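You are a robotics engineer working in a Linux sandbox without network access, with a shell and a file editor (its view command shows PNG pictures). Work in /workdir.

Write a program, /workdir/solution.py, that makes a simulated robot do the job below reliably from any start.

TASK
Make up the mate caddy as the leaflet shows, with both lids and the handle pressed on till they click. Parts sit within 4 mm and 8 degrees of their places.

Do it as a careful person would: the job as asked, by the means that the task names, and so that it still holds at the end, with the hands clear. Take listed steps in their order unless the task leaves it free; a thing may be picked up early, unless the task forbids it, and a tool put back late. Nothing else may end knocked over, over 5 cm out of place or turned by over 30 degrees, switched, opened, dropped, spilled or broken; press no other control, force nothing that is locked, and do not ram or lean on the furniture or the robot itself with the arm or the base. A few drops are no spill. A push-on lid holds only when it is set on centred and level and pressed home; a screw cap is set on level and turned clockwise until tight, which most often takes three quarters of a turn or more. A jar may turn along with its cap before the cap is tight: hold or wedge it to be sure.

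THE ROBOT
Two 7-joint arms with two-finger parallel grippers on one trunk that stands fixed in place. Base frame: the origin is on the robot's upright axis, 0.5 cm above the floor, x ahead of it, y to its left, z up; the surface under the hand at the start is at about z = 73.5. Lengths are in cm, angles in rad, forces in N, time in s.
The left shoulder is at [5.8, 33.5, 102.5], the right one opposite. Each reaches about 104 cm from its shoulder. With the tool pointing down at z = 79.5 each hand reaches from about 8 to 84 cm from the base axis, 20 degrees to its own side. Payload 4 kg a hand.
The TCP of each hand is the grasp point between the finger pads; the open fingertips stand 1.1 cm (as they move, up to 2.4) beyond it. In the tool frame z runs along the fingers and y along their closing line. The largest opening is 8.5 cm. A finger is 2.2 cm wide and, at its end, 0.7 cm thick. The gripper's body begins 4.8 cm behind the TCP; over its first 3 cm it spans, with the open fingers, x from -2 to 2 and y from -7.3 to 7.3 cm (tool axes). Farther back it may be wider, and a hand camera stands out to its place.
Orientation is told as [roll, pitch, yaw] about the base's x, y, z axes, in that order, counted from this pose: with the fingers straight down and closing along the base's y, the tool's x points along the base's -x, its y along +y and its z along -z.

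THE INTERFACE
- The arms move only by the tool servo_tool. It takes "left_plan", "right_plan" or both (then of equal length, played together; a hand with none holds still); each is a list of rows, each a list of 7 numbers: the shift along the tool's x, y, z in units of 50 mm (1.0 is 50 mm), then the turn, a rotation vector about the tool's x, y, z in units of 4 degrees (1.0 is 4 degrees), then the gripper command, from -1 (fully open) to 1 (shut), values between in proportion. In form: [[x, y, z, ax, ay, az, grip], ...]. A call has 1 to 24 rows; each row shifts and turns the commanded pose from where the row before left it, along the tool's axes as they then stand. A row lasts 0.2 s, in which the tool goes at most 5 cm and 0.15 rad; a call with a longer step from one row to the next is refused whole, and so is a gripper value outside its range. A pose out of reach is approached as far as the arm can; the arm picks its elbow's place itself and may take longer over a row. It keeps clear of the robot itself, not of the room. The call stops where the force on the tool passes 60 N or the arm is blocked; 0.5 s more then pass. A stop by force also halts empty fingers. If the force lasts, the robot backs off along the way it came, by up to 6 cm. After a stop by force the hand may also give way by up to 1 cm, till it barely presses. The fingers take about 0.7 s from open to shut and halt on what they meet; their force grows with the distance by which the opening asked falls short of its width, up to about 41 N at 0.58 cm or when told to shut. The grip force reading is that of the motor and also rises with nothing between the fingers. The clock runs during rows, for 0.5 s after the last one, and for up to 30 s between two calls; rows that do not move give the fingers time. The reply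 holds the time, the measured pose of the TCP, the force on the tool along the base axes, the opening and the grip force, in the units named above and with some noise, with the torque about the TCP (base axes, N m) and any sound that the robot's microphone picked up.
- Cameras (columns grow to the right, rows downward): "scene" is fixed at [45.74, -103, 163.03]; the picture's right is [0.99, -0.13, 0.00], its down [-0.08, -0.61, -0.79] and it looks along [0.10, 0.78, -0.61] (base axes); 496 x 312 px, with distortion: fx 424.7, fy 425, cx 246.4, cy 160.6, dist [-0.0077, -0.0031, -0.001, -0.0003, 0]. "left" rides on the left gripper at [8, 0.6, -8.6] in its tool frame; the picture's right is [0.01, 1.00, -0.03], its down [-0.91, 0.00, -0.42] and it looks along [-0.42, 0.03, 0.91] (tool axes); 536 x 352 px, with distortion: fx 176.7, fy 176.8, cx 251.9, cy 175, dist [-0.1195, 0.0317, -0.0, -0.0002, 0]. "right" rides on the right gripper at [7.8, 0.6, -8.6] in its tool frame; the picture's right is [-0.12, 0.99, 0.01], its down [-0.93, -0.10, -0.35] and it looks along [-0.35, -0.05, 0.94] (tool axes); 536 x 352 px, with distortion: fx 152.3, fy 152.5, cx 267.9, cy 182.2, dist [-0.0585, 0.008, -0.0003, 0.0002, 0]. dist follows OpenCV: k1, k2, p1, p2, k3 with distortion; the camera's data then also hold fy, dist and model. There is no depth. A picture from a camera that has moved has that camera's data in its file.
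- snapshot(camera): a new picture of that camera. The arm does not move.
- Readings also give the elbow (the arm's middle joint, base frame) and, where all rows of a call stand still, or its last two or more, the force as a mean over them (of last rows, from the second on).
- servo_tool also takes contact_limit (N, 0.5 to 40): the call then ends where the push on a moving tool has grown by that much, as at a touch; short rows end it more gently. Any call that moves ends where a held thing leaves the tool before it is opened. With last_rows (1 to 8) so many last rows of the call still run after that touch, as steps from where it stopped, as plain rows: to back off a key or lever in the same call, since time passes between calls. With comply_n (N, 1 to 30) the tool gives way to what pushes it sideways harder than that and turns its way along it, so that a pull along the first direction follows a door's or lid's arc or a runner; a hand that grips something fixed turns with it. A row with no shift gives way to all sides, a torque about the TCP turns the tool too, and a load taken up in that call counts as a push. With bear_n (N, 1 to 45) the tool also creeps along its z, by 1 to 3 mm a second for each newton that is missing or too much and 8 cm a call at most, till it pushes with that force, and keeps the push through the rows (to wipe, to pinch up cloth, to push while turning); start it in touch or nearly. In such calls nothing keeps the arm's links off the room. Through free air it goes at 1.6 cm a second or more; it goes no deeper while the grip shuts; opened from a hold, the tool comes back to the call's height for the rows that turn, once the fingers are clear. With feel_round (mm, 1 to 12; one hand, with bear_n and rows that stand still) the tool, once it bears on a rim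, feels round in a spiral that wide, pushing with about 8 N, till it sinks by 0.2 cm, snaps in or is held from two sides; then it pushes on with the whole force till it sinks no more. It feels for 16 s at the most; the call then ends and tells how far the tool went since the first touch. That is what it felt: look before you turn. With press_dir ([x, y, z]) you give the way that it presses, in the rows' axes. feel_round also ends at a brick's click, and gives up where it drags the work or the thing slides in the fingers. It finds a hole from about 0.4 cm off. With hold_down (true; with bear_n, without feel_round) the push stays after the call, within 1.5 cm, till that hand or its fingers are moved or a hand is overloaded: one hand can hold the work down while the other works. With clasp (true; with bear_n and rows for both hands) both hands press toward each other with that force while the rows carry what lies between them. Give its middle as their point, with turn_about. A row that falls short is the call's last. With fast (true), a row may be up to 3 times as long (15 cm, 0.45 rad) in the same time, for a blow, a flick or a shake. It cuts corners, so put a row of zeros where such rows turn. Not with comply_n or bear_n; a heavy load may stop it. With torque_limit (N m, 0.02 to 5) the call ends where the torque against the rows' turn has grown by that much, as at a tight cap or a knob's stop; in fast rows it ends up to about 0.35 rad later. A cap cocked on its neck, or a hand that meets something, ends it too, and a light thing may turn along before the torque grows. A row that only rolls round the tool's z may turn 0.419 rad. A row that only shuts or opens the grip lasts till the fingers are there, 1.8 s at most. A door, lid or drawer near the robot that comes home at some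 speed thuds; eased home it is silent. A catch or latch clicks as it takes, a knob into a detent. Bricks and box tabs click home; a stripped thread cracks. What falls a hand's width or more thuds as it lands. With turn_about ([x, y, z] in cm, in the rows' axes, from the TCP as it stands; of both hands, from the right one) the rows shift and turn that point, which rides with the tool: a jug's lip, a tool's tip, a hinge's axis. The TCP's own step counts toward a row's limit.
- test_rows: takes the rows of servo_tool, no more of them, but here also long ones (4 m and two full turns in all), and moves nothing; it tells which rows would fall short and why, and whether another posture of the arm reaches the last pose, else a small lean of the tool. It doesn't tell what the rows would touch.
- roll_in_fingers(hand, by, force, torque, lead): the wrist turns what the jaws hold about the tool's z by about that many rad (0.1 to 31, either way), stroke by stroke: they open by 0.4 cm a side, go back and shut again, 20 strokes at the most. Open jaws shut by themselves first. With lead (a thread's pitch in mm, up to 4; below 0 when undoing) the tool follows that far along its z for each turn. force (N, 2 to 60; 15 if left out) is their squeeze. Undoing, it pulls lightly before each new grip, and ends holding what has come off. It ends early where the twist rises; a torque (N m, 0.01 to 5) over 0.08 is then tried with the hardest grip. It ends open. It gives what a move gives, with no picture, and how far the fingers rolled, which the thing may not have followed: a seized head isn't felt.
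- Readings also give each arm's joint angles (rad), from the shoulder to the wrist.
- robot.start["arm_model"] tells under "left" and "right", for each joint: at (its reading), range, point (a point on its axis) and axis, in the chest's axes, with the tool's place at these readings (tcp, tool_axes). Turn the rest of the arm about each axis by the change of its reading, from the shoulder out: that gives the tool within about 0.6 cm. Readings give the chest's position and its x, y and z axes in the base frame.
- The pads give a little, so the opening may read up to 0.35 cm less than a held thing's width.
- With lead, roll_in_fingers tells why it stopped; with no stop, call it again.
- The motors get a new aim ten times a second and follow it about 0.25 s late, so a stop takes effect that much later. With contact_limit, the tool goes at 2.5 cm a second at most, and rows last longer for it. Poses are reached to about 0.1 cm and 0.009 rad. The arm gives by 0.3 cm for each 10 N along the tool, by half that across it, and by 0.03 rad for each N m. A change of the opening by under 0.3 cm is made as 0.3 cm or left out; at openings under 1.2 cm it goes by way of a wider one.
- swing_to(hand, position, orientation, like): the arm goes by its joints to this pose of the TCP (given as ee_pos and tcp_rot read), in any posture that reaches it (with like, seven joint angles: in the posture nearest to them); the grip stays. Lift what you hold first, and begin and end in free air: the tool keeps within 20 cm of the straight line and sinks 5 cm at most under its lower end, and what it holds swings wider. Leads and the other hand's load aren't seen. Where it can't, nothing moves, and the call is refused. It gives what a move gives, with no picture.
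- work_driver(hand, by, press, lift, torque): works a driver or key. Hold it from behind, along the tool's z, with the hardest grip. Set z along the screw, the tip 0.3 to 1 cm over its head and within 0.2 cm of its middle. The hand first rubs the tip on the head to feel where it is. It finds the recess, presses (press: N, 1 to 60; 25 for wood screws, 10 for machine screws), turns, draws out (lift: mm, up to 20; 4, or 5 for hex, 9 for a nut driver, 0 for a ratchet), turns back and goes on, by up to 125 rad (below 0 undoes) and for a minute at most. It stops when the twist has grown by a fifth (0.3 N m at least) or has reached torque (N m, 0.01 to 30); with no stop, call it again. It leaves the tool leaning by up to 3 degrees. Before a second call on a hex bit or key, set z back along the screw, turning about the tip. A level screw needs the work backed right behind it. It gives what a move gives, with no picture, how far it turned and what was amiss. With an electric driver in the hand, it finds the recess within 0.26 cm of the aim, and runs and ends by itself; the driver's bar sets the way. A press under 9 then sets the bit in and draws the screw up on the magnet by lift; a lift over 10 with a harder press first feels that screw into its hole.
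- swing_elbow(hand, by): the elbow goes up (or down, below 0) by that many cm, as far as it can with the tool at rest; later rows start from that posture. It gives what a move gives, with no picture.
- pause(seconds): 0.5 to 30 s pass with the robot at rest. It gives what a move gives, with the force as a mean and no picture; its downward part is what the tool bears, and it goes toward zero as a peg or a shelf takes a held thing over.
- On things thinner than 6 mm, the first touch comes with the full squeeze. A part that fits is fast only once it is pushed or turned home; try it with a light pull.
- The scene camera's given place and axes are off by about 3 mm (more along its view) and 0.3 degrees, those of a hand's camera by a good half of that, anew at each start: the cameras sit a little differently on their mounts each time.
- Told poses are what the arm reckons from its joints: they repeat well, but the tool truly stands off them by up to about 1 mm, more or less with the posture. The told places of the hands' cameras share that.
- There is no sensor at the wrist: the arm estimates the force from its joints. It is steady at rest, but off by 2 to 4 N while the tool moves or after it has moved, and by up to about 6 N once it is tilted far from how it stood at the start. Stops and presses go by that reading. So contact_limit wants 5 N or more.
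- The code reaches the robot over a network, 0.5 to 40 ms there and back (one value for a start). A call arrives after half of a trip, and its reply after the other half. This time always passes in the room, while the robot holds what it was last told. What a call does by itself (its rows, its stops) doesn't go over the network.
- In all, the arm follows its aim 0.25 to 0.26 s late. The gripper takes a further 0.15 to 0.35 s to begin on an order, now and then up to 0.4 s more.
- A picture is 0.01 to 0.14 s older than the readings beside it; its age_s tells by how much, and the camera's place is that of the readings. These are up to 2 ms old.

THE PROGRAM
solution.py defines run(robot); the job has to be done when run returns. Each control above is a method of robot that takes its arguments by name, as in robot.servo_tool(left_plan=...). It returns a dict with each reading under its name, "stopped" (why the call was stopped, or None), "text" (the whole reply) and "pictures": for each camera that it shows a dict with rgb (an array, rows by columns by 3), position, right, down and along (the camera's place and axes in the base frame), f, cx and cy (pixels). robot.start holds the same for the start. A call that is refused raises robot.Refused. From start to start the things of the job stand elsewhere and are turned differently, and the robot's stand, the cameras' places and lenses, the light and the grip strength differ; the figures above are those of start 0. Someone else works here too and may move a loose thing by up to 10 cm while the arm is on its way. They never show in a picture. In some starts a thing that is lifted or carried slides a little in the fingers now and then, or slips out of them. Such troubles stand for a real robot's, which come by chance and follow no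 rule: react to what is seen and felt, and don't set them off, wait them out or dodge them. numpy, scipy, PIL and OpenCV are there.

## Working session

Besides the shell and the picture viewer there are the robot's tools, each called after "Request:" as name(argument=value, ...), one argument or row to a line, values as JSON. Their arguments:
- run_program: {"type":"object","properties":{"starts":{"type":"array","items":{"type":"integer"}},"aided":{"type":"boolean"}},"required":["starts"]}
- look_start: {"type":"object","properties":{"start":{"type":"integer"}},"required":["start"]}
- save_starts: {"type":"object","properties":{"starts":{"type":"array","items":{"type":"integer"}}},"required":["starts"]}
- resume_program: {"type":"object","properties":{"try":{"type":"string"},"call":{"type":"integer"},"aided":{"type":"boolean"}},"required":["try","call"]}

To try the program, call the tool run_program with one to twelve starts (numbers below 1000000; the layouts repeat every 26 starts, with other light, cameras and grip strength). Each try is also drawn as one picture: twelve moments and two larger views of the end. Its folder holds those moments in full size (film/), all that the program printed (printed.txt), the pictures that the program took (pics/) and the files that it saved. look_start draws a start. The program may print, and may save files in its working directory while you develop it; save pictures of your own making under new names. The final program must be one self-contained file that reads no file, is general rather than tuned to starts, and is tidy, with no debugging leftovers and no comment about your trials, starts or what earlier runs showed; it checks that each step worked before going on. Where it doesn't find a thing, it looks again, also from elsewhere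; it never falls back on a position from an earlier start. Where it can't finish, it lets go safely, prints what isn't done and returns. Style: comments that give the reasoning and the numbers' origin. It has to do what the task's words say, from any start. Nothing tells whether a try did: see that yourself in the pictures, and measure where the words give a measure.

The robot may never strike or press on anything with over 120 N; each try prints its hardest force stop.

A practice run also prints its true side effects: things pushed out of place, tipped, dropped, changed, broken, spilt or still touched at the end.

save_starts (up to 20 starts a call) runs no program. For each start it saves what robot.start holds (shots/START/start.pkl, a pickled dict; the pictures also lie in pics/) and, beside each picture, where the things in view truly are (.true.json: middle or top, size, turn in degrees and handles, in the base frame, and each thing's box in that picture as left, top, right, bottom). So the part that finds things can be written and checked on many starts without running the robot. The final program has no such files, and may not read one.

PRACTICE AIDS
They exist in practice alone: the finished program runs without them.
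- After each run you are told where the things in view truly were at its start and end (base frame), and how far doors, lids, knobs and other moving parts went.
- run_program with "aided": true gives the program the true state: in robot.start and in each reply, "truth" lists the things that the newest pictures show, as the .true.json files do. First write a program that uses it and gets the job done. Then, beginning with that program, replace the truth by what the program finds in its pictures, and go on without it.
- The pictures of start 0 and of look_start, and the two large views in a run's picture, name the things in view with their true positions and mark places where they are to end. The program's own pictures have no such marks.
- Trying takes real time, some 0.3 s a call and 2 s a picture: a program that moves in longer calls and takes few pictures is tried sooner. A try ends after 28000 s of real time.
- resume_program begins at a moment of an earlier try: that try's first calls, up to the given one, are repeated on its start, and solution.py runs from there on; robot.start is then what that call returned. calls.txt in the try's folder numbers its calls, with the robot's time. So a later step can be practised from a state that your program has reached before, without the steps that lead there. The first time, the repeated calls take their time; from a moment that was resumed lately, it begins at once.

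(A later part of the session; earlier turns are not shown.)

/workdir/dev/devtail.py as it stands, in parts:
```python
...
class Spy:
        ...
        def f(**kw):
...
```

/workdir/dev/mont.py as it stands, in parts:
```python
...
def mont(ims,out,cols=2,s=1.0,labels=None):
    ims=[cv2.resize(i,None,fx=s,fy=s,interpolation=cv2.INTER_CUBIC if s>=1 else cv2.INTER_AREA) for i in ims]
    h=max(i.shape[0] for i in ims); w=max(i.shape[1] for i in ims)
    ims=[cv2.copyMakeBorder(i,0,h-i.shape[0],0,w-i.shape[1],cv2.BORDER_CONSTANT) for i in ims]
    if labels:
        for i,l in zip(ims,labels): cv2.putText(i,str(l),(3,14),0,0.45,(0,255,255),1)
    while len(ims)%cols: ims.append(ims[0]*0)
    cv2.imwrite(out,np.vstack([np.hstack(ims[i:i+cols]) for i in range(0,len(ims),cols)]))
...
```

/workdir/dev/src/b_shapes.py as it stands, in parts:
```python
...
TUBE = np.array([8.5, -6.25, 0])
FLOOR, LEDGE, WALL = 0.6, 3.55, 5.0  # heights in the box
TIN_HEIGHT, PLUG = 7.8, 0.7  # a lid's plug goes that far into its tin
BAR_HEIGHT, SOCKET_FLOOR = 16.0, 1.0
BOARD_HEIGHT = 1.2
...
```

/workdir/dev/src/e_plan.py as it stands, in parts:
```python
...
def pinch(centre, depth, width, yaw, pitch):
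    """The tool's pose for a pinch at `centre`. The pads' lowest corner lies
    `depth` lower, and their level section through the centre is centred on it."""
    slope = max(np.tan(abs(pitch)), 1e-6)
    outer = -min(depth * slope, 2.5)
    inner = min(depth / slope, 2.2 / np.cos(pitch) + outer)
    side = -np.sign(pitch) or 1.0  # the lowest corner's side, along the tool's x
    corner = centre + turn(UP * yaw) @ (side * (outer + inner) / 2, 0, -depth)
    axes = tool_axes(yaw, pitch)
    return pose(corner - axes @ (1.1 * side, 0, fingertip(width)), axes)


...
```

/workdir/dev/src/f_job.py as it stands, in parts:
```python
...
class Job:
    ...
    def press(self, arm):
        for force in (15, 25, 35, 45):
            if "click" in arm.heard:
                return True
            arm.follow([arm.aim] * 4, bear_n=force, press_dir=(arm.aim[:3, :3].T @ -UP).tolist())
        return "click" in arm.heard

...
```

```bash
cd /workdir/dev && cat truthscene.py devtail.py util.py mont.py; ls ../runs ../shots
```

```text
class Scene:
    def __init__(s,link,arms):
        s.link,s.arms=link,arms
        s.things={n:Thing(n,sh,r) for n,sh,r in [('mate caddy box',BOX,0),('well plate',PLATE,0),('yerba tin',TIN,1),('sugar tin',TIN,1),('yerba tin lid',LID,1),('sugar tin lid',LID,1),('mate gourd',GOURD,1),('bombilla',BOMBILLA,1),('caddy handle',HANDLE,0),('parts board',BOARD,0),('leaflet',LEAFLET,0)]}
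        s.box=s.things['mate caddy box']; s.rest=Thing('rest',Shape([Block((-10,10),(-6,6),(0,1.7))])); s.things['rest']=s.rest
        s.table=74
    def known(s): return [t for t in s.things.values() if t.pose is not None]
    def picture(s,cam): s.link.robot.snapshot(camera=cam)
    def take_stock(s,views):
        T=s.link.robot.T; sc=true_scale(T); s.table=T['mate caddy box']['foot_top_z'][0]
        for n,t in s.things.items():
            if n in T:
                t.scale=sc if n!='leaflet' else T[n]['size'][0]/39
                m=true_pose(T[n],sc,s.table,T)
                if t.round and t.pose is not None:
                    x=t.pose[:3,0]; m[:3,:3]=turn(UP*np.arctan2(x[1],x[0]))
                t.pose=m
        if s.rest.pose is None: s.rest.pose=pose([*T['well plate']['centre'][:2],s.table],turn(UP*T['well plate']['yaw']*DEG))
    def review(s,arm,part):
        s.picture(arm.side); s.picture('scene'); s.take_stock(0)
        if arm.load:
            part.pose[:3,:3]=(arm.tool@arm.hold)[:3,:3]; arm.hold=inverse(arm.tool)@part.pose
    def free_spots(s,part):
        out=[]
        for x in range(40,65,4):
            for y in range(-28,30,4):
                for yaw in ([0] if part.round else np.arange(8)*np.pi/4):
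                    m=pose((x,y,s.table),turn(UP*yaw)); g=min(t.distance(part.skin(m),8).min() for t in s.known() if t is not part)
                    if g>3: out.append((abs(y)*.1+abs(x-50)*.1-min(g,7),m))
        out.sort(key=lambda a:a[0]); return [m for _,m in out[:(4 if part.round else 24)]]

# ======================= development only =======================
import pickle, time, traceback
def true_scale(T): return (T['mate caddy box']['size'][0]+T['caddy handle']['size'][0]+T['well plate']['size'][0])/(27.6+26.7+23.06)
SH={'mate caddy box':BOX,'well plate':PLATE,'yerba tin':TIN,'sugar tin':TIN,'yerba tin lid':LID,'sugar tin lid':LID,'mate gourd':GOURD,'bombilla':BOMBILLA,'caddy handle':HANDLE,'parts board':BOARD,'leaflet':LEAFLET}
def true_pose(t,sc,table=None,T=None):
    R=turn(UP*t['yaw']*DEG)
    if t['name']=='leaflet': return pose([*t['centre'][:2],t['foot_top_z'][0]],R)@pose((0,-t['size'][1]/2,0))
    return pose(np.array(t['centre'])-R@SH[t['name']].middle*sc,R)
class Spy:
    def __init__(s,r):
        s.r=r; s.start=r.start; s.Refused=r.Refused; s.T={}; s.n=0; s.last=r.start; s.log=[]; s.job=None; s.t0=time.time(); s.fresh=set()
        s.note(r.start,'start',{}); s.log.append(dict(n=0,name='start',reply=r.start,T=dict(s.T)))
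    def note(s,rep,name,kw):
        s.fresh=set()
        for t in rep.get('truth') or []:
            o=s.T.get(t['name']); s.T[t['name']]=t; s.fresh.add(t['name'])
            held=[a for a in (s.job.arms if s.job else []) if a.load and a.load.name==t['name']]
            if held and name!='snapshot':
                sd=held[0].side; tool=pose(rep[sd+'_ee_pos'],Rotation.from_euler('xyz',rep[sd+'_tcp_rot']).as_matrix()@TOOL_DOWN)
                print(f'      held {t["name"]} in tool',apply(inverse(tool),t['centre']).round(2),'tilt',t['tilt'],'z',t['foot_top_z'])
            elif o and not held and (length(np.subtract(o['centre'],t['centre']))>.25 or abs(o['tilt']-t['tilt'])>2):
                print(f'      MOVED {t["name"]}',o['centre'],o['yaw'],o['tilt'],'->',t['centre'],t['yaw'],t['tilt'])
    def __getattr__(s,name):
        def f(**kw):
            try: rep=getattr(s.r,name)(**kw)
            except s.r.Refused as e:
                print('REFUSED',name,e); raise
            s.n+=1
            if name not in('snapshot','test_rows'):
                s.last=rep; sd=kw.get('hand') or ('left' if 'left_plan' in kw else 'right')
                extra=[l for l in rep['text'].split('\n') if not l.startswith(('left','right','chest','clock'))]
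                print(f'   #{s.n} {rep["clock"]} {name[:7]} {sd[0]} n={len(kw.get(sd+"_plan",[]))}',{k:v for k,v in kw.items() if k in('contact_limit','bear_n','feel_round')} or '',rep[sd+'_ee_pos'],'F',rep[sd+'_ft_force'],'w',rep[sd+'_grip_width'],rep[sd+'_grasp_force'],'q',np.round(rep[sd+'_joint angles'],1).tolist(),' | '.join(extra)[:260].replace('the force on the tool changed by as much as was asked; the commanded pose now lies on the row\'s line, as far along as the tool got','TOUCH'))
            s.note(rep,name,kw)
            if name=='snapshot':
                s.log.append(dict(n=s.n,name=kw['camera'],reply=rep,readings={k:v for k,v in s.last.items() if k not in('pictures','truth','text')},T=dict(s.T),fresh=s.fresh,part=getattr(s,'part',None),phase=getattr(s,'phase',None),
                  loads={a.side:(a.load.name,a.hold) for a in s.job.arms if a.load},poses={n:(t.pose,t.scale,t.seated) for n,t in s.job.scene.things.items()}))
            return rep
        return f
def run(robot):
    np.set_printoptions(precision=2,suppress=True,linewidth=200)
    spy=Spy(robot); job=spy.job=Job(spy)
    def wrap(obj,name,after=None,before=None):
        f=getattr(obj,name)
        def g(*a,**k):
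            if before: before(*a,**k)
            t=time.process_time(); r=f(*a,**k)
            if after: after(r,time.process_time()-t,*a,**k)
            return r
        setattr(obj,name,g)
    def ph(p):
        def g(part,*a,**k): spy.phase=p; spy.part=part.name; print('==',p,part.name)
        return g
    wrap(job,'take',before=ph('take'))
    def result(name):
        T=spy.T
        if name not in T: return
        sc=true_scale(T); b=true_pose(T['mate caddy box'],sc); t=T[name]
        print('RESULT',name,(apply(inverse(b),t['centre'])/sc-SH[name].middle).round(2),'seat',STEPS[name].seat,'yaw',(t['yaw']-T['mate caddy box']['yaw'])%360,'tilt',t['tilt'])
    wrap(job,'put',lambda r,t,part,*a:result(part.name),ph('put'))
    wrap(job.planner,'plan',lambda p,t,part,*a:print('PLAN',part.name,p.arm.side,np.round(p.grasp.kind,2),'lean',round(180-lean(p.grasp.tool)/DEG),'cost',round(p.cost,2),'final',p.final,'cpu',round(t,1)))
    wrap(job.planner,'route',lambda r,t,*a:r[0]>300 and print('  ROUTE cost',round(r[0]),len(r[1]),'cpu',round(t,1)))
    try: job.work()
    except Exception: traceback.print_exc(file=__import__('sys').stdout)
    pickle.dump(spy.log,open('log.pkl','wb'))
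    print('END real',round(time.time()-spy.t0),'cpu',round(time.process_time()))
    print(' '*2500)
import numpy as np, cv2, json, glob, pickle
from mont import *
def loadpic(f):
    p=json.load(open(f[:-4]+'.json')); p['rgb']=cv2.imread(f)[:,:,::-1].copy()
    for k in ('position','right','down','along','dist'): p[k]=np.array(p[k],float)
    return p
def truth(s):
    T={}
    for c in ['scene','left','right']:
        for t in json.load(open(f'/workdir/shots/{s}/pics/000_{c}.true.json'))['things']: T[t['name']]=t
    return T
def proj(p,P):
    q=(P-p['position'])@np.c_[p['right'],p['down'],p['along']]
    x=q[...,0]/q[...,2]; y=q[...,1]/q[...,2]; r=x*x+y*y; k1,k2,p1,p2,k3=p['dist']
    g=1+r*(k1+r*(k2+r*k3))
    return np.stack([p['f']*(x*g+2*p1*x*y+p2*(r+2*x*x))+p['cx'],p['fy']*(y*g+p1*(r+2*y*y)+2*p2*x*y)+p['cy']],-1)
def ortho(p,o,ex,ey,w,h,res,grid=True):
    u,v=np.meshgrid(np.arange(-w,w,1/res),np.arange(h,-h,-1/res))
    m=proj(p,o+u[...,None]*ex+v[...,None]*ey).astype(np.float32)
    im=gam(cv2.remap(p['rgb'][:,:,::-1],m[...,0],m[...,1],cv2.INTER_CUBIC))
    if grid:
        for a in range(-int(w),int(w)+1):
            for b in range(-int(h),int(h)+1):
                cv2.circle(im,(int((a+w)*res),int((h-b)*res)),2 if a%5==0 and b%5==0 else 1,(255,255,0) if a%5 and b%5 else (255,0,0),-1)
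    return im
import cv2,numpy as np,glob,sys
def mont(ims,out,cols=2,s=1.0,labels=None):
    ims=[cv2.resize(i,None,fx=s,fy=s,interpolation=cv2.INTER_CUBIC if s>=1 else cv2.INTER_AREA) for i in ims]
    h=max(i.shape[0] for i in ims); w=max(i.shape[1] for i in ims)
    ims=[cv2.copyMakeBorder(i,0,h-i.shape[0],0,w-i.shape[1],cv2.BORDER_CONSTANT) for i in ims]
    if labels:
        for i,l in zip(ims,labels): cv2.putText(i,str(l),(3,14),0,0.45,(0,255,255),1)
    while len(ims)%cols: ims.append(ims[0]*0)
    cv2.imwrite(out,np.vstack([np.hstack(ims[i:i+cols]) for i in range(0,len(ims),cols)]))
def gam(i,g=0.65): return (255*(i/255.)**g).astype(np.uint8)
../runs:
002_start1
004_start0
005_start8
006_start8
008_start0
009_start0
010_start0
011_start1

../shots:
0
1
10
104
11
12
13
14
15
16
17
18
19
2
20
21
22
23
24
25
26
27
28
29
3
30
31
32
33
34
35
36
37
38
4
5
52
6
7
78
8
9
```

```bash
cd /workdir/dev && ls ../runs/011_start1 ../runs/011_start1/pics | head -60; python -c "
from mont import *
fs=sorted(glob.glob('../runs/011_start1/pics/*.png'))[3:12]
mont([cv2.imread(f) for f in fs],'/tmp/m.png',3,1.0,[f[-14:] for f in fs])"
```

```text
../runs/011_start1:
calls.txt
film
film.png
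log.pkl
pics
printed.txt
solution.py

../runs/011_start1/pics:
000_left.json
000_left.png
000_right.json
000_right.png
000_scene.json
000_scene.png
005_scene.json
005_scene.png
007_left.json
007_left.png
009_left.json
009_left.png
012_left.json
012_left.png
014_left.json
014_left.png
018_right.json
018_right.png
020_right.json
020_right.png
022_right.json
022_right.png
025_right.json
025_right.png
029_left.json
029_left.png
030_scene.json
030_scene.png
032_left.json
032_left.png
033_scene.json
033_scene.png
043_left.json
043_left.png
044_scene.json
044_scene.png
046_left.json
046_left.png
047_scene.json
047_scene.png
049_left.json
049_left.png
050_scene.json
050_scene.png
061_left.json
061_left.png
062_scene.json
062_scene.png
064_left.json
064_left.png
```

View /tmp/m.png

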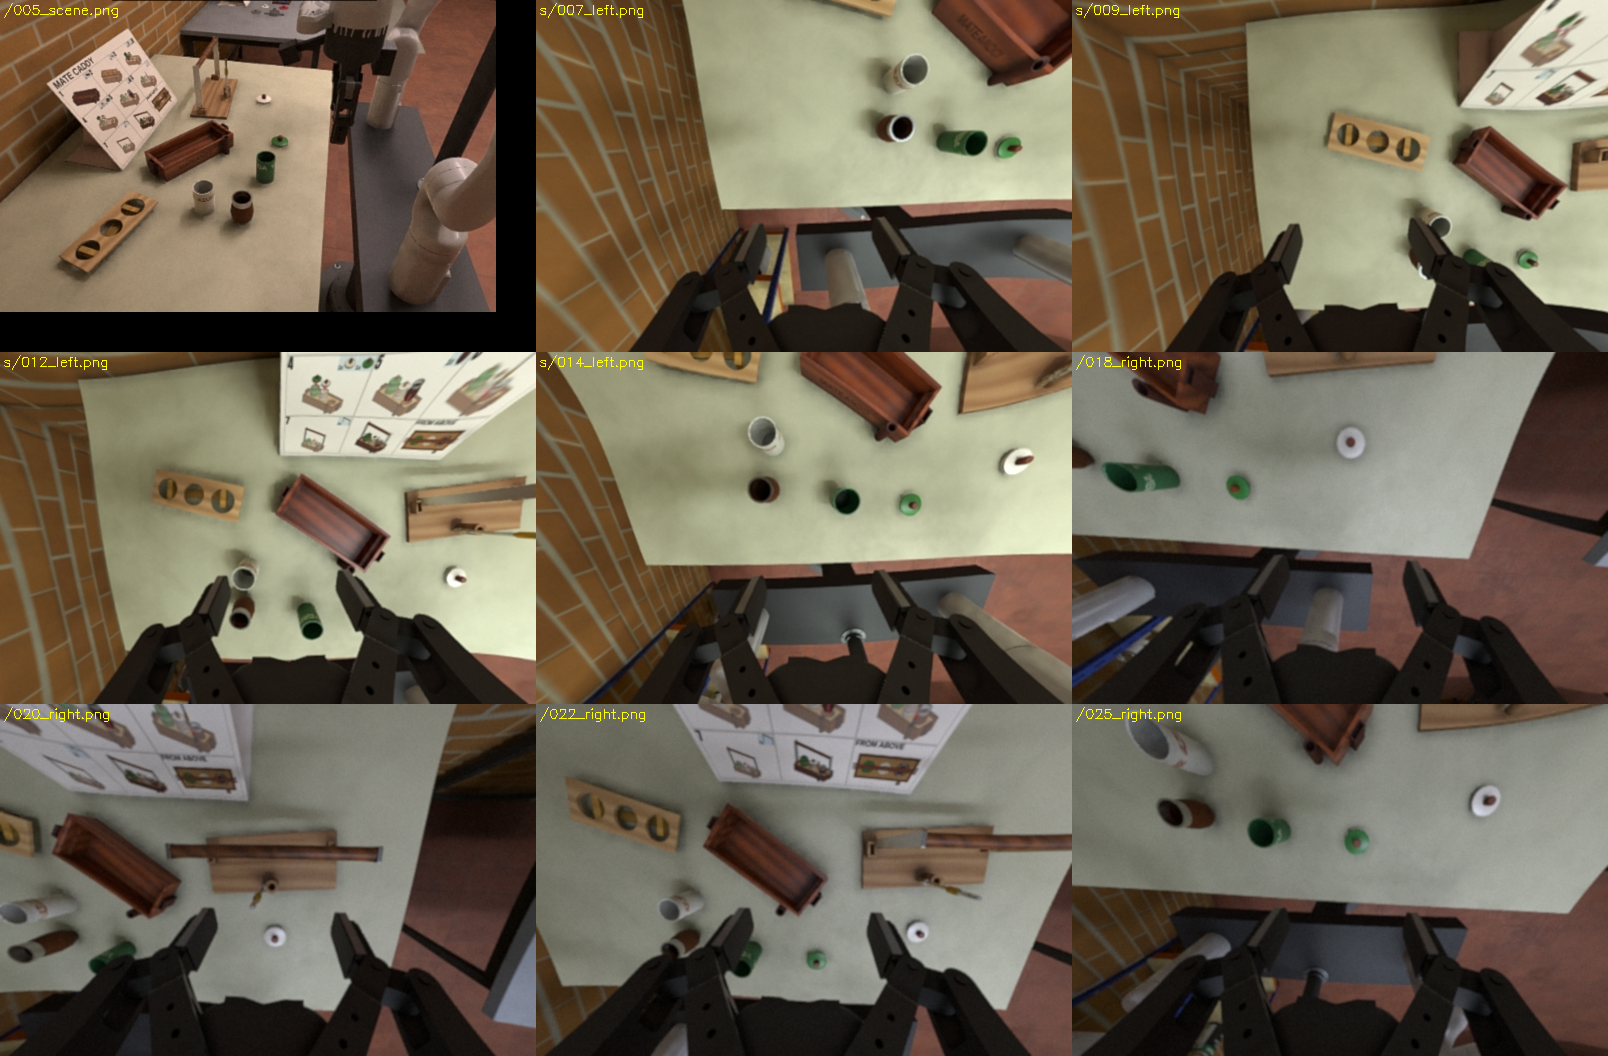

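```bash
cd /workdir/dev && python - <<'E'
import re
def sub(f,a,b):
    s=open(f).read(); assert a in s,(f,a); open(f,'w').write(s.replace(a,b))
sub('src/e_plan.py','''    outer = -min(depth * slope, 2.5)
    inner = min(depth / slope, 2.2 / np.cos(pitch) + outer)
''','''    outer = min(depth * slope, 2.5)
    inner = max(-depth / slope, outer - 2.2 / np.cos(pitch))
''')
sub('src/b_shapes.py','0.6, 3.55, 5.0','0.8, 3.6, 5.0')
sub('src/b_shapes.py','16.0, 1.0','16.0, 1.4')
sub('src/f_job.py','"click"','"snap"')
sub('src/f_job.py','(15, 25, 35, 45)','(12, 18, 25, 33, 40, 45)')
sub('devtail.py','s.job=None;','s.job=s.part=s.phase=None;')
E
cat > build_aided.sh <<'E'
cd /workdir/dev; cat src/a_geom.py src/b_shapes.py src/d_arm.py truthscene.py src/e_plan.py src/f_job.py devtail.py > ../solution.py
E
sh build_aided.sh; cd ..; python -c "
from solution import *
for p in (0,.2,-.2,.6): print(pinch(np.zeros(3),1.2,2,0,p)[:3,3])"
```

```text
[1.20000000e-06 0.00000000e+00 1.18594759e+00]
[0.27506206 0.         1.35692375]
[-0.27506206  0.          1.35692375]
[0.90587366 0.         1.39031424]
```

Request:
run_program(
  starts=[1,2,3],
  aided=true,
)

```text
start 1: the program ran to its end; ended at 298 s after 242 calls; force stops 0; side effects: none; picture: runs/012_start1/film.png
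truly, at the start (base frame, cm): mate caddy box middle [65.6, -0.5, 77.5], turned -126.0 degrees; well plate middle [76.1, 32.2, 76.4], turned -107.0 degrees; yerba tin middle [42.1, 5.1, 78.5], turned 29.0 degrees; sugar tin middle [56.0, 20.2, 78.5], turned -33.0 degrees; mate gourd middle [45.6, 22.1, 78.5], turned 103.0 degrees; bombilla middle [63.1, -36.3, 83.7], turned -144.0 degrees; yerba tin lid middle [39.8, -12.8, 75.8], turned -8.0 degrees; sugar tin lid middle [49.1, -39.1, 75.8], turned 135.0 degrees; caddy handle middle [71.1, -39.2, 84.5], turned 90.0 degrees
truly, at the end (base frame, cm): mate caddy box middle [65.7, -0.5, 77.5], turned -126.0 degrees; well plate middle [66.6, -1.2, 78.5], turned -126.0 degrees; yerba tin middle [71.2, 5.1, 79.3], turned 40.0 degrees; sugar tin middle [66.9, -0.8, 79.3], turned -50.0 degrees; mate gourd middle [62.3, -7.0, 79.3], turned 68.0 degrees; bombilla middle [56.0, -4.5, 83.3], turned -111.0 degrees; yerba tin lid middle [71.2, 5.1, 84.1], turned 25.0 degrees; sugar tin lid middle [66.9, -0.8, 84.1], turned 175.0 degrees; caddy handle middle [66.5, -1.2, 84.7], turned 54.0 degrees

start 2: the program ran to its end; ended at 310 s after 277 calls; force stops 0; side effects: none; picture: runs/012_start2/film.png
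truly, at the start (base frame, cm): mate caddy box middle [65.7, -6.4, 76.6], turned -17.0 degrees; well plate middle [73.2, 23.0, 75.0], turned -52.0 degrees; yerba tin middle [41.7, 29.8, 77.5], turned 72.0 degrees; sugar tin middle [67.7, 4.3, 77.5], turned -156.0 degrees; mate gourd middle [38.8, 12.5, 77.5], turned -110.0 degrees; bombilla middle [72.6, -38.1, 82.7], turned 78.0 degrees; yerba tin lid middle [52.7, -33.3, 75.0], turned -78.0 degrees; sugar tin lid middle [63.5, -43.1, 75.0], turned 171.0 degrees; caddy handle middle [78.4, -35.8, 83.5], turned 121.0 degrees
truly, at the end (base frame, cm): mate caddy box middle [65.8, -6.3, 76.6], turned -17.0 degrees; well plate middle [66.2, -5.3, 77.5], turned -17.0 degrees; yerba tin middle [58.8, -3.1, 78.4], turned 42.0 degrees; sugar tin middle [65.8, -5.3, 78.4], turned -166.0 degrees; mate gourd middle [73.1, -7.4, 78.4], turned -152.0 degrees; bombilla middle [72.9, -13.6, 82.3], turned 96.0 degrees; yerba tin lid middle [58.8, -3.1, 83.1], turned -46.0 degrees; sugar tin lid middle [65.8, -5.3, 83.1], turned -151.0 degrees; caddy handle middle [77.3, -26.6, 74.6], turned 163.0 degrees

start 3: the program ran to its end; ended at 294 s after 239 calls; force stops 0; side effects: none; picture: runs/012_start3/film.png
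truly, at the start (base frame, cm): mate caddy box middle [47.0, -27.2, 76.4], turned 40.0 degrees; well plate middle [66.1, -2.2, 75.6], turned -135.0 degrees; yerba tin middle [76.9, 11.6, 77.3], turned 130.0 degrees; sugar tin middle [45.6, 2.4, 77.3], turned -120.0 degrees; mate gourd middle [42.7, 11.7, 77.3], turned -69.0 degrees; bombilla middle [49.7, -57.1, 82.1], turned -66.0 degrees; yerba tin lid middle [70.8, -58.3, 74.9], turned -93.0 degrees; sugar tin lid middle [39.3, -45.7, 74.9], turned -1.0 degrees; caddy handle middle [56.0, -56.7, 82.8], turned 53.0 degrees; parts board middle [55.2, -55.9, 76.1], turned -108.0 degrees; ribbed rest middle [65.6, -2.4, 74.4], turned -136.0 degrees
truly, at the end (base frame, cm): mate caddy box middle [47.0, -27.2, 76.4], turned 40.0 degrees; well plate middle [46.4, -26.4, 77.3], turned 40.0 degrees; yerba tin middle [41.1, -31.0, 78.1], turned 84.0 degrees; sugar tin middle [46.1, -26.8, 78.1], turned -154.0 degrees; mate gourd middle [51.5, -22.1, 78.1], turned -110.0 degrees; bombilla middle [56.4, -25.9, 81.7], turned -35.0 degrees; yerba tin lid middle [41.1, -31.0, 82.4], turned -66.0 degrees; sugar tin lid middle [46.1, -26.8, 82.4], turned 28.0 degrees; caddy handle middle [46.4, -26.4, 83.0], turned 40.0 degrees
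```

```bash
cd /workdir; for s in 1 2 3; do echo "#### $s"; grep -v "^   #.*\] $\|held" runs/012_start$s/printed.txt | cut -c1-230 | grep -v "^ *$"; done
```

```text
#### 1
PLAN well plate left [39] lean 0 cost 3.98 final True cpu 0.0
== take well plate
== put well plate
RESULT well plate [-0.04 -0.02  3.66] seat [0.  0.  3.6] yaw 0.0 tilt 0
PLAN yerba tin left [6.2  0.17] lean 10 cost 0.4 final True cpu 0.1
== take yerba tin
== put yerba tin
RESULT yerba tin [-7.43  0.06  0.82] seat [-7.45  0.    0.8 ] yaw 165.0 tilt 0
PLAN sugar tin right [6.2  0.17] lean 10 cost 0.33 final True cpu 0.1
== take sugar tin
== put sugar tin
RESULT sugar tin [-0.5   0.13  0.82] seat [-0.38  0.    0.8 ] yaw 76.0 tilt 0
PLAN yerba tin lid left [2.1  0.17] lean 10 cost 0.43 final True cpu 0.1
== take yerba tin lid
== put yerba tin lid
   #122 155.2 servo_t l n=4 {'bear_n': 25} [71.15, 5.18, 86.61] F [-5.7, 3.4, 24.1] w 1.84 31.0 q [0.4, 1.0, -0.0, 0.8, -0.1, 1.1, 0.6] heard: snap
RESULT yerba tin lid [-7.49  0.14  7.92] seat [-7.45  0.    7.9 ] yaw 151.0 tilt 0
PLAN sugar tin lid right [2.1 0. ] lean 0 cost 0.48 final True cpu 0.1
== take sugar tin lid
== put sugar tin lid
   #151 189.0 servo_t r n=4 {'bear_n': 18} [66.9, -0.71, 86.47] F [-3.2, -3.3, 17.3] w 1.84 30.9 q [0.5, 1.1, 0.1, 0.6, -0.1, 1.4, -0.3] heard: snap
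RESULT sugar tin lid [-0.44  0.05  7.92] seat [-0.38  0.    7.9 ] yaw 301.0 tilt 0
PLAN mate gourd right [6.8 0. ] lean 0 cost 0.01 final True cpu 0.1
== take mate gourd
== put mate gourd
RESULT mate gourd [6.89 0.05 0.82] seat [7.  0.  0.8] yaw 194.0 tilt 0
PLAN bombilla right [10.8  0. ] lean 0 cost 0.0 final True cpu 0.2
== take bombilla
== put bombilla
RESULT bombilla [ 8.58 -6.18  0.8 ] seat [ 8.5  -6.25  0.8 ] yaw 15.0 tilt 0
PLAN caddy handle right [0.   0.44] lean 25 cost 1.02 final True cpu 0.0
== take caddy handle
== put caddy handle
   #233 284.5 servo_t r n=4 {'bear_n': 12} [66.17, -0.93, 93.34] F [-4.2, -1.2, 8.9] w 1.84 30.7 q [0.8, 0.9, 0.3, 0.9, 0.2, 1.2, 0.3] heard: snap
RESULT caddy handle [ 0.09 -0.04  1.39] seat [0.  0.  1.4] yaw 180.0 tilt 0
END real 292 cpu 5
#### 2
PLAN well plate left [3] lean 0 cost 4.25 final True cpu 0.0
== take well plate
   #29 46.8 servo_t l n=8 {'contact_limit': 7} [70.72, 26.21, 77.64] F [-1.6, 0.2, 0.5] w 3.16 0.0 q [0.3, 1.1, 0.4, 1.0, -0.4, 1.2, -0.6] stopped in row 8 (left hand): TOUCH
== put well plate
RESULT well plate [0.06 0.09 3.58] seat [0.  0.  3.6] yaw 0.0 tilt 0
PLAN yerba tin left [6.2 0. ] lean 0 cost 0.28 final True cpu 0.1
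== take yerba tin
== put yerba tin
RESULT yerba tin [-7.45  0.03  0.85] seat [-7.45  0.    0.8 ] yaw 59.0 tilt 0
PLAN sugar tin right [6.2  0.17] lean 10 cost 0.35 final True cpu 0.1
== take sugar tin
== put sugar tin
RESULT sugar tin [-0.31 -0.03  0.85] seat [-0.38  0.    0.8 ] yaw 211.0 tilt 0
PLAN yerba tin lid right [2.1 0. ] lean 0 cost 0.21 final True cpu 0.1
== take yerba tin lid
== put yerba tin lid
   #119 146.1 servo_t r n=6 {'contact_limit': 8} [58.79, -3.13, 85.76] F [-2.6, 1.7, 3.5] w 1.81 39.7 q [0.5, 0.9, -0.1, 1.1, 0.1, 1.1, 1.2] stopped in row 6 (right hand): TOUCH
   #122 150.0 servo_t r n=4 {'bear_n': 25} [58.97, -3.09, 85.57] F [-5.2, -1.4, 22.5] w 1.81 40.0 q [0.5, 0.9, -0.1, 1.2, 0.1, 1.1, 1.2] heard: snap
RESULT yerba tin lid [-7.45  0.03  7.93] seat [-7.45  0.    7.9 ] yaw 331.0 tilt 0
PLAN sugar tin lid right [2.1 0. ] lean 0 cost 0.23 final True cpu 0.1
== take sugar tin lid
== put sugar tin lid
   #147 176.9 servo_t r n=6 {'contact_limit': 8} [65.86, -5.37, 85.7] F [-0.4, 0.3, 2.2] w 1.81 39.9 q [0.3, 1.0, -0.2, 0.8, 0.2, 1.3, 1.8] stopped in row 6 (right hand): TOUCH
   #150 180.8 servo_t r n=4 {'bear_n': 25} [65.95, -5.23, 85.49] F [-4.9, -0.6, 23.5] w 1.81 39.9 q [0.3, 1.0, -0.2, 0.8, 0.2, 1.3, 1.8] heard: snap
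RESULT sugar tin lid [-0.31 -0.03  7.93] seat [-0.38  0.    7.9 ] yaw 226.0 tilt 0
PLAN mate gourd right [6.8  0.17] lean 10 cost 0.34 final True cpu 0.1
== take mate gourd
== put mate gourd
RESULT mate gourd [7.07 0.1  0.85] seat [7.  0.  0.8] yaw 225.0 tilt 0
PLAN bombilla right [10.8   0.17] lean 10 cost 0.34 final True cpu 0.1
== take bombilla
== put bombilla
RESULT bombilla [ 8.49 -6.19  0.8 ] seat [ 8.5  -6.25  0.8 ] yaw 113.0 tilt 0
PLAN caddy handle right [ 0.   -0.44] lean 25 cost 0.83 final True cpu 0.0
== take caddy handle
== put caddy handle
      MOVED bombilla [72.6, -14.0, 82.3] 96.0 0 -> [72.9, -13.6, 82.3] 96.0 4
      MOVED leaflet [101.7, -9.6, 86.1] -94.0 0 -> [103.1, -9.4, 86.1] -91.0 0
caddy handle: it slipped out of the fingers
      MOVED caddy handle [77.2, -26.2, 76.3] 162.0 96 -> [77.2, -26.3, 76.1] 162.0 93
PLAN caddy handle right [ 0.17 -0.44] lean 27 cost 1.16 final True cpu 0.0
== take caddy handle
      MOVED caddy handle [77.2, -26.3, 76.1] 162.0 93 -> [77.3, -26.6, 74.6] 163.0 90
caddy handle: it has been moved
PLAN caddy handle right [ 0.   -0.61] lean 35 cost 1.99 final True cpu 0.0
== take caddy handle
caddy handle: the fingers didn't get it
PLAN caddy handle right [ 0.   -0.44] lean 25 cost 2.32 final True cpu 0.0
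== take caddy handle
caddy handle: the fingers didn't get it
PLAN caddy handle right [ 0.17 -0.61] lean 36 cost 2.32 final True cpu 0.0
== take caddy handle
caddy handle: the fingers didn't get it
NOT DONE caddy handle
END real 297 cpu 5
#### 3
PLAN well plate right [37] lean 0 cost 4.28 final True cpu 0.0
== take well plate
== put well plate
   #41 60.6 servo_t r n=8 {'contact_limit': 8} [48.62, -24.38, 79.51] F [0.8, 0.3, 0.2] w 1.68 38.0 q [0.5, 0.7, 0.4, 1.9, -0.4, 0.7, -0.7] stopped in row 8 (right hand): TOUCH
RESULT well plate [0.06 0.   3.65] seat [0.  0.  3.6] yaw 0.0 tilt 0
PLAN yerba tin left [6.2  0.17] lean 10 cost 0.4 final True cpu 0.1
== take yerba tin
== put yerba tin
   #67 95.9 servo_t l n=13 {'contact_limit': 8} [40.96, -30.85, 81.13] F [0.1, -1.1, 1.5] w 4.93 37.5 q [1.0, 1.1, 0.0, 0.7, -0.2, 1.2, 0.7] stopped in row 13 (left hand): TOUCH
RESULT yerba tin [-7.42 -0.05  0.89] seat [-7.45  0.    0.8 ] yaw 44.0 tilt 0
PLAN sugar tin right [6.2 0. ] lean 0 cost 0.11 final True cpu 0.1
== take sugar tin
== put sugar tin
   #94 129.9 servo_t r n=13 {'contact_limit': 8} [46.08, -26.51, 81.05] F [-0.5, 0.3, 0.5] w 4.87 37.5 q [0.3, 0.6, 0.3, 2.0, -0.3, 0.6, 1.6] stopped in row 13 (right hand): TOUCH
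RESULT sugar tin [-0.32  0.04  0.89] seat [-0.38  0.    0.8 ] yaw 165.0 tilt 0
PLAN yerba tin lid right [2.1 0. ] lean 0 cost 0.52 final True cpu 0.1
== take yerba tin lid
== put yerba tin lid
   #120 159.3 servo_t r n=6 {'contact_limit': 8} [41.0, -31.09, 84.97] F [-0.4, -0.8, 2.4] w 1.68 37.8 q [0.6, 0.5, 0.8, 2.1, -0.5, 0.7, 0.1] stopped in row 6 (right hand): TOUCH
   #123 163.3 servo_t r n=4 {'bear_n': 25} [41.15, -31.01, 84.74] F [-3.5, -1.6, 26.4] w 1.68 37.3 q [0.6, 0.5, 0.8, 2.1, -0.5, 0.7, 0.2] heard: snap
RESULT yerba tin lid [-7.34 -0.12  7.92] seat [-7.45  0.    7.9 ] yaw 254.0 tilt 0
PLAN sugar tin lid right [ 2.1  -0.17] lean 10 cost 0.68 final True cpu 0.1
== take sugar tin lid
== put sugar tin lid
   #148 187.1 servo_t r n=6 {'contact_limit': 8} [46.32, -26.41, 85.1] F [0.2, -0.9, 1.3] w 1.68 37.7 q [0.6, 0.6, 0.5, 1.8, -0.3, 1.0, 0.8] stopped in row 6 (right hand): TOUCH
   #151 191.1 servo_t r n=4 {'bear_n': 25} [46.49, -26.33, 84.85] F [-1.6, 0.7, 24.7] w 1.65 38.4 q [0.6, 0.6, 0.5, 1.8, -0.3, 1.0, 0.8] heard: snap
      MOVED sugar tin lid [46.3, -26.6, 82.5] 27.0 1 -> [46.1, -26.8, 82.4] 28.0 0
RESULT sugar tin lid [-0.46 -0.12  7.92] seat [-0.38  0.    7.9 ] yaw 348.0 tilt 0
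PLAN mate gourd right [6.8 0. ] lean 0 cost 0.01 final True cpu 0.1
== take mate gourd
== put mate gourd
   #176 218.2 servo_t r n=13 {'contact_limit': 8} [51.41, -22.1, 81.94] F [-0.7, -0.4, 2.6] w 4.65 37.6 q [0.4, 0.7, 0.3, 1.8, -0.2, 0.8, 1.5] stopped in row 13 (right hand): TOUCH
RESULT mate gourd [7.08 0.02 0.89] seat [7.  0.  0.8] yaw 210.0 tilt 0
PLAN bombilla right [10.8  0. ] lean 0 cost 0.02 final True cpu 0.2
== take bombilla
== put bombilla
RESULT bombilla [ 8.47 -6.37  0.84] seat [ 8.5  -6.25  0.8 ] yaw 285.0 tilt 0
PLAN caddy handle right [-0.17  0.44] lean 27 cost 1.23 final True cpu 0.0
== take caddy handle
== put caddy handle
   #228 279.8 servo_t r n=11 {'contact_limit': 8} [46.18, -25.95, 91.14] F [0.2, 0.0, 2.8] w 1.68 38.1 q [0.6, 0.5, 0.1, 1.9, 0.5, 1.0, -0.1] stopped in row 11 (right hand): TOUCH
   #230 282.5 servo_t r n=4 {'bear_n': 18} [46.16, -25.91, 91.04] F [-2.5, -0.9, 17.4] w 1.68 37.5 q [0.6, 0.5, 0.1, 1.9, 0.5, 1.0, -0.1] heard: snap
RESULT caddy handle [0.06 0.   1.46] seat [0.  0.  1.4] yaw 0.0 tilt 0
END real 291 cpu 4
```

View /workdir/runs/012_start2/film.png

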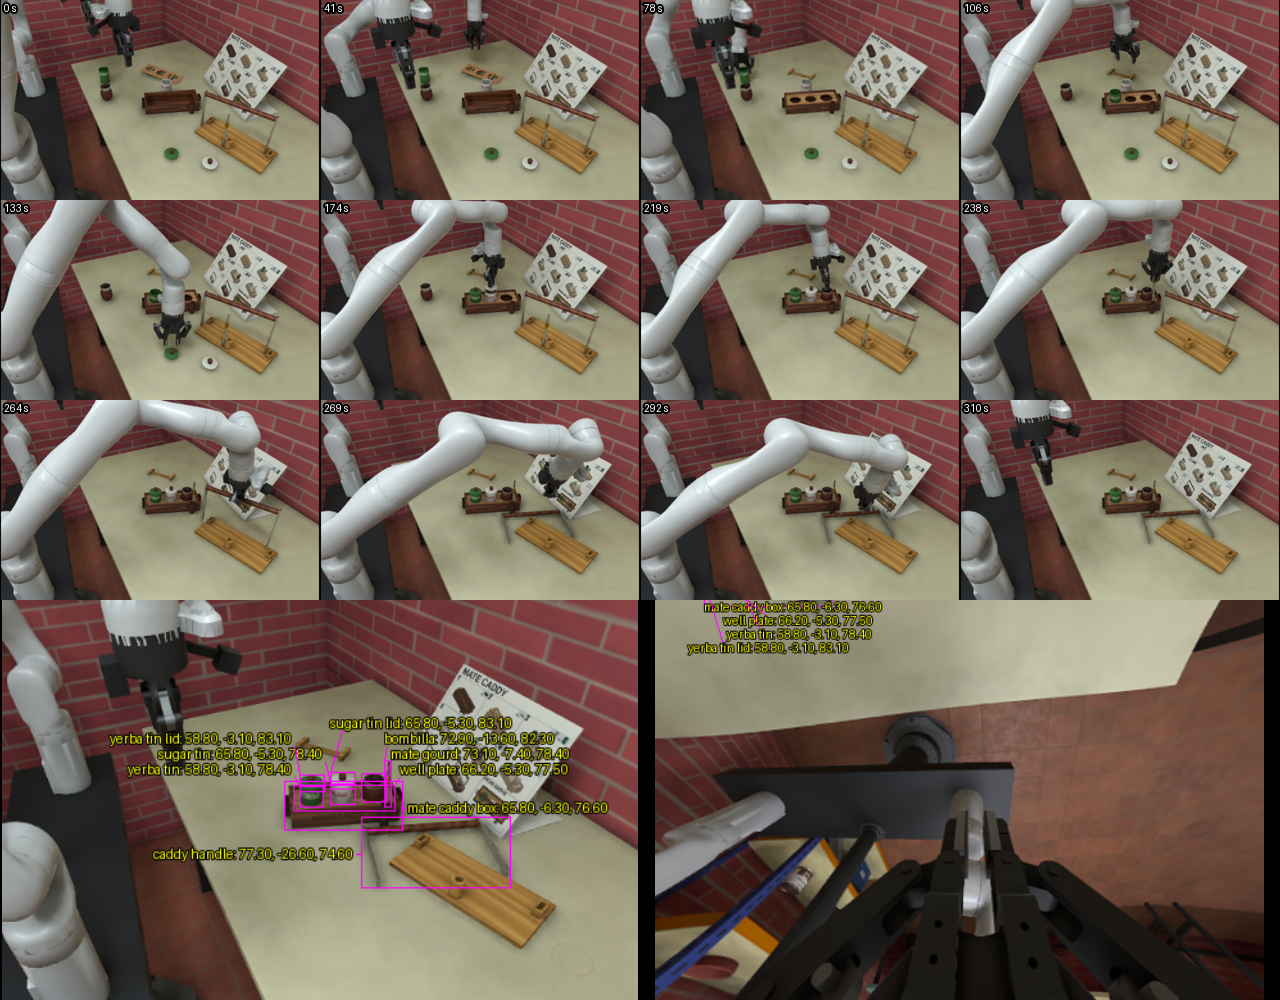

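```bash
cd /workdir; grep -n "take caddy handle" runs/012_start2/printed.txt | head -1; awk '/== take caddy handle/{f=1} f' runs/012_start2/printed.txt | head -40 | cut -c1-330; grep -n "held" runs/012_start2/printed.txt | cut -c1-120 | head -70; tail -30 runs/012_start2/calls.txt | cut -c1-200
```

```text
198:== take caddy handle
== take caddy handle
   #210 255.9 servo_t r n=24  [76.28, -37.13, 105.49] F [-0.4, 1.7, -2.0] w 4.0 0.1 q [-0.1, 0.7, 0.2, 0.8, -0.5, 1.3, -0.7] 
   #213 257.4 servo_t r n=5  [76.28, -37.02, 96.52] F [-1.2, 1.5, 1.0] w 4.05 0.1 q [-0.1, 0.8, 0.2, 1.0, -0.5, 1.0, -0.6] 
   #216 258.2 servo_t r n=1  [76.66, -36.81, 95.63] F [-1.1, 1.3, 1.5] w 4.05 0.1 q [-0.1, 0.8, 0.2, 1.0, -0.5, 1.0, -0.6] 
   #217 260.4 servo_t r n=8 {'contact_limit': 7} [78.09, -35.97, 91.96] F [-0.8, 0.7, 0.0] w 4.05 0.1 q [-0.1, 0.9, 0.2, 1.0, -0.5, 1.0, -0.6] 
   #218 261.7 servo_t r n=1  [78.06, -35.99, 92.0] F [-1.0, 2.4, 1.0] w 2.11 0.2 q [-0.1, 0.9, 0.2, 1.0, -0.5, 1.0, -0.6] 
   #219 262.8 servo_t r n=1  [78.06, -35.99, 92.01] F [-0.6, 2.2, 0.9] w 1.81 39.6 q [-0.1, 0.9, 0.2, 1.0, -0.5, 1.0, -0.6] 
   #220 264.3 servo_t r n=5  [78.07, -35.99, 95.05] F [-2.2, 1.5, -1.6] w 1.81 39.7 q [-0.1, 0.8, 0.2, 1.0, -0.5, 1.0, -0.7] 
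      held caddy handle in tool [-0.06  3.22  7.93] tilt 0 z [77.8, 95.3]
== put caddy handle
   #223 265.6 servo_t r n=15  [75.05, -28.18, 95.06] F [0.3, -0.6, 1.1] w 0.0 29.7 q [-0.0, 0.8, 0.1, 1.1, -0.5, 1.0, -0.6] stopped in row 4 (right hand): the held thing left the tool; the commanded pose is now the measured one
      MOVED bombilla [72.6, -14.0, 82.3] 96.0 0 -> [72.9, -13.6, 82.3] 96.0 4
      held caddy handle in tool [-0.12  5.39 18.31] tilt 95 z [74.2, 78.1]
      MOVED leaflet [101.7, -9.6, 86.1] -94.0 0 -> [103.1, -9.4, 86.1] -91.0 0
caddy handle: it slipped out of the fingers
      MOVED caddy handle [77.2, -26.2, 76.3] 162.0 96 -> [77.2, -26.3, 76.1] 162.0 93
PLAN caddy handle right [ 0.17 -0.44] lean 27 cost 1.16 final True cpu 0.0
== take caddy handle
   #226 267.4 servo_t r n=6  [75.43, -28.39, 98.16] F [-1.1, -0.4, 0.4] w 4.0 0.0 q [-0.1, 0.8, -0.0, 1.0, -0.4, 1.1, -0.1] 
      MOVED caddy handle [77.2, -26.3, 76.1] 162.0 93 -> [77.3, -26.6, 74.6] 163.0 90
caddy handle: it has been moved
PLAN caddy handle right [ 0.   -0.61] lean 35 cost 1.99 final True cpu 0.0
== take caddy handle
   #231 268.6 servo_t r n=3  [76.27, -29.78, 96.2] F [-0.6, 2.8, 1.2] w 4.0 0.1 q [-0.2, 1.0, -0.1, 0.7, -0.5, 1.4, -0.0] 
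   #234 270.2 servo_t r n=5  [76.33, -29.83, 87.21] F [-1.4, 1.5, 0.9] w 4.0 0.0 q [-0.3, 1.1, -0.1, 0.8, -0.5, 1.2, 0.1] 
   #237 271.1 servo_t r n=2  [76.5, -29.29, 86.27] F [-2.3, -0.1, 0.7] w 4.0 0.0 q [-0.3, 1.1, -0.1, 0.8, -0.5, 1.2, 0.1] 
   #238 273.4 servo_t r n=8 {'contact_limit': 7} [77.16, -27.05, 83.0] F [-1.1, 0.2, 1.9] w 4.0 0.0 q [-0.2, 1.1, -0.1, 0.8, -0.5, 1.1, 0.1] 
   #239 274.5 servo_t r n=1  [77.16, -27.06, 83.02] F [-0.4, 1.4, 1.0] w 2.2 0.1 q [-0.2, 1.1, -0.1, 0.8, -0.5, 1.1, 0.1] 
   #240 275.6 servo_t r n=1  [77.16, -27.05, 83.02] F [-0.4, 1.5, 0.8] w 0.0 31.8 q [-0.2, 1.1, -0.1, 0.8, -0.5, 1.1, 0.1] 
   #241 276.7 servo_t r n=1  [77.16, -27.05, 83.02] F [-0.5, 1.2, 1.0] w 0.41 0.1 q [-0.2, 1.1, -0.1, 0.8, -0.5, 1.1, 0.1] 
   #242 277.8 servo_t r n=1  [77.16, -27.05, 83.02] F [-0.5, 1.4, 0.9] w 0.99 0.1 q [-0.2, 1.1, -0.1, 0.8, -0.5, 1.1, 0.1] 
   #243 279.4 servo_t r n=5  [76.35, -29.83, 87.09] F [-1.3, 1.6, 0.5] w 0.99 0.1 q [-0.3, 1.1, -0.1, 0.8, -0.5, 1.2, 0.1] 
caddy handle: the fingers didn't get it
PLAN caddy handle right [ 0.   -0.44] lean 25 cost 2.32 final True cpu 0.0
== take caddy handle
   #246 281.0 servo_t r n=5  [76.49, -29.03, 96.61] F [-1.9, 0.6, 0.9] w 4.07 0.0 q [-0.1, 1.0, -0.0, 0.6, -0.4, 1.5, -0.2] 
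   #249 282.6 servo_t r n=5  [76.63, -28.9, 87.74] F [-0.6, 0.1, 0.1] w 4.07 0.1 q [-0.1, 1.1, -0.1, 0.7, -0.4, 1.3, -0.1] 
   #252 283.5 servo_t r n=2  [76.67, -28.61, 86.74] F [-0.2, 0.5, 0.2] w 4.07 0.0 q [-0.1, 1.1, -0.1, 0.8, -0.4, 1.3, -0.1] 
   #253 285.8 servo_t r n=9 {'contact_limit': 7} [77.15, -26.93, 82.99] F [-0.7, 2.5, -0.1] w 4.07 0.0 q [-0.1, 1.1, -0.1, 0.8, -0.4, 1.2, -0.1] 
   #254 286.9 servo_t r n=1  [77.24, -26.97, 83.12] F [-1.3, 1.4, -1.0] w 2.2 0.0 q [-0.1, 1.1, -0.1, 0.8, -0.4, 1.2, -0.1] 
23:      held well plate in tool [-0.01  4.05  2.77] tilt 6 z [75.5, 78.6]
26:      held well plate in tool [-0.04  4.03  2.76] tilt 6 z [79.5, 82.4]
28:      held well plate in tool [-0.04  4.02  2.72] tilt 6 z [79.0, 81.9]
30:      held well plate in tool [0.03 4.06 2.33] tilt 0 z [77.2, 77.8]
47:      held yerba tin in tool [ 0.05 -0.06  2.98] tilt 0 z [75.5, 83.5]
50:      held yerba tin in tool [ 0.11 -0.04  2.91] tilt 0 z [79.9, 88.0]
52:      held yerba tin in tool [0.07 0.   2.99] tilt 0 z [79.3, 87.3]
54:      held yerba tin in tool [ 0.07 -0.04  2.97] tilt 0 z [79.1, 87.1]
56:      held yerba tin in tool [0.09 0.01 2.94] tilt 0 z [74.4, 82.4]
73:      held sugar tin in tool [-0.36 -0.07  3.02] tilt 0 z [75.5, 83.5]
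76:      held sugar tin in tool [-0.4  -0.05  3.07] tilt 0 z [79.6, 87.6]
78:      held sugar tin in tool [-0.43 -0.05  3.04] tilt 0 z [79.2, 87.2]
80:      held sugar tin in tool [-0.41  0.03  3.01] tilt 0 z [74.4, 82.4]
96:      held yerba tin lid in tool [ 0.05 -0.02  2.5 ] tilt 0 z [75.5, 78.4]
99:      held yerba tin lid in tool [-0.01  0.03  2.56] tilt 0 z [83.9, 86.8]
101:      held yerba tin lid in tool [0.01 0.03 2.5 ] tilt 0 z [83.5, 86.4]
103:      held yerba tin lid in tool [0.02 0.04 2.57] tilt 0 z [83.4, 86.3]
105:      held yerba tin lid in tool [ 0.04 -0.01  2.56] tilt 0 z [81.8, 84.7]
107:      held yerba tin lid in tool [ 0.03 -0.04  2.53] tilt 0 z [81.8, 84.7]
109:      held yerba tin lid in tool [ 0.09 -0.04  2.5 ] tilt 1 z [81.7, 84.7]
111:      held yerba tin lid in tool [-0.01 -0.02  2.47] tilt 1 z [81.6, 84.6]
127:      held sugar tin lid in tool [ 0.04 -0.    2.43] tilt 0 z [75.5, 78.4]
130:      held sugar tin lid in tool [0.08 0.04 2.47] tilt 0 z [83.7, 86.6]
132:      held sugar tin lid in tool [ 0.02 -0.    2.48] tilt 0 z [83.3, 86.2]
134:      held sugar tin lid in tool [ 0.07 -0.    2.5 ] tilt 0 z [81.8, 84.7]
136:      held sugar tin lid in tool [-0.01  0.03  2.48] tilt 0 z [81.8, 84.7]
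138:      held sugar tin lid in tool [ 0.06 -0.02  2.46] tilt 0 z [81.7, 84.7]
140:      held sugar tin lid in tool [ 0.05 -0.05  2.39] tilt 1 z [81.6, 84.6]
156:      held mate gourd in tool [-0.6  -0.05  4.14] tilt 0 z [75.4, 83.5]
159:      held mate gourd in tool [-0.6  -0.07  4.05] tilt 0 z [81.6, 89.7]
161:      held mate gourd in tool [-0.55 -0.01  4.06] tilt 0 z [79.6, 87.6]
163:      held mate gourd in tool [-0.58 -0.05  4.05] tilt 0 z [79.1, 87.2]
165:      held mate gourd in tool [-0.51  0.01  4.06] tilt 0 z [74.4, 82.4]
181:      held bombilla in tool [-0.61  0.02  4.38] tilt 0 z [80.3, 96.2]
184:      held bombilla in tool [-0.59 -0.01  4.4 ] tilt 0 z [80.6, 96.6]
186:      held bombilla in tool [-0.6   0.02  4.35] tilt 0 z [80.3, 96.2]
188:      held bombilla in tool [-0.62 -0.05  4.37] tilt 0 z [80.1, 96.1]
190:      held bombilla in tool [-0.59  0.02  4.38] tilt 0 z [74.3, 90.3]
206:      held caddy handle in tool [-0.06  3.22  7.93] tilt 0 z [77.8, 95.3]
208:   #223 265.6 servo_t r n=15  [75.05, -28.18, 95.06] F [0.3, -0.6, 1.1] w 0.0 29.7 q [-0.0, 0.8, 0.1, 1.1, -0.5, 1.0
210:      held caddy handle in tool [-0.12  5.39 18.31] tilt 95 z [74.2, 78.1]
248 281.0 s snapshot
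249 282.6 s servo_tool
250 282.6 s snapshot
251 282.6 s snapshot
252 283.5 s servo_tool
253 285.8 s servo_tool
254 286.9 s servo_tool
255 288.2 s servo_tool
256 289.3 s servo_tool
257 290.4 s servo_tool
258 291.9 s servo_tool
259 291.9 s snapshot
260 291.9 s snapshot
261 293.5 s servo_tool
262 293.5 s snapshot
263 293.5 s snapshot
264 295.1 s servo_tool
265 295.1 s snapshot
266 295.1 s snapshot
267 295.8 s servo_tool
268 297.9 s servo_tool
269 299.0 s servo_tool
270 300.1 s servo_tool
271 301.2 s servo_tool
272 302.3 s servo_tool
273 303.8 s servo_tool
274 303.8 s snapshot
275 303.9 s snapshot
276 305.0 s servo_tool
277 309.5 s servo_tool
```

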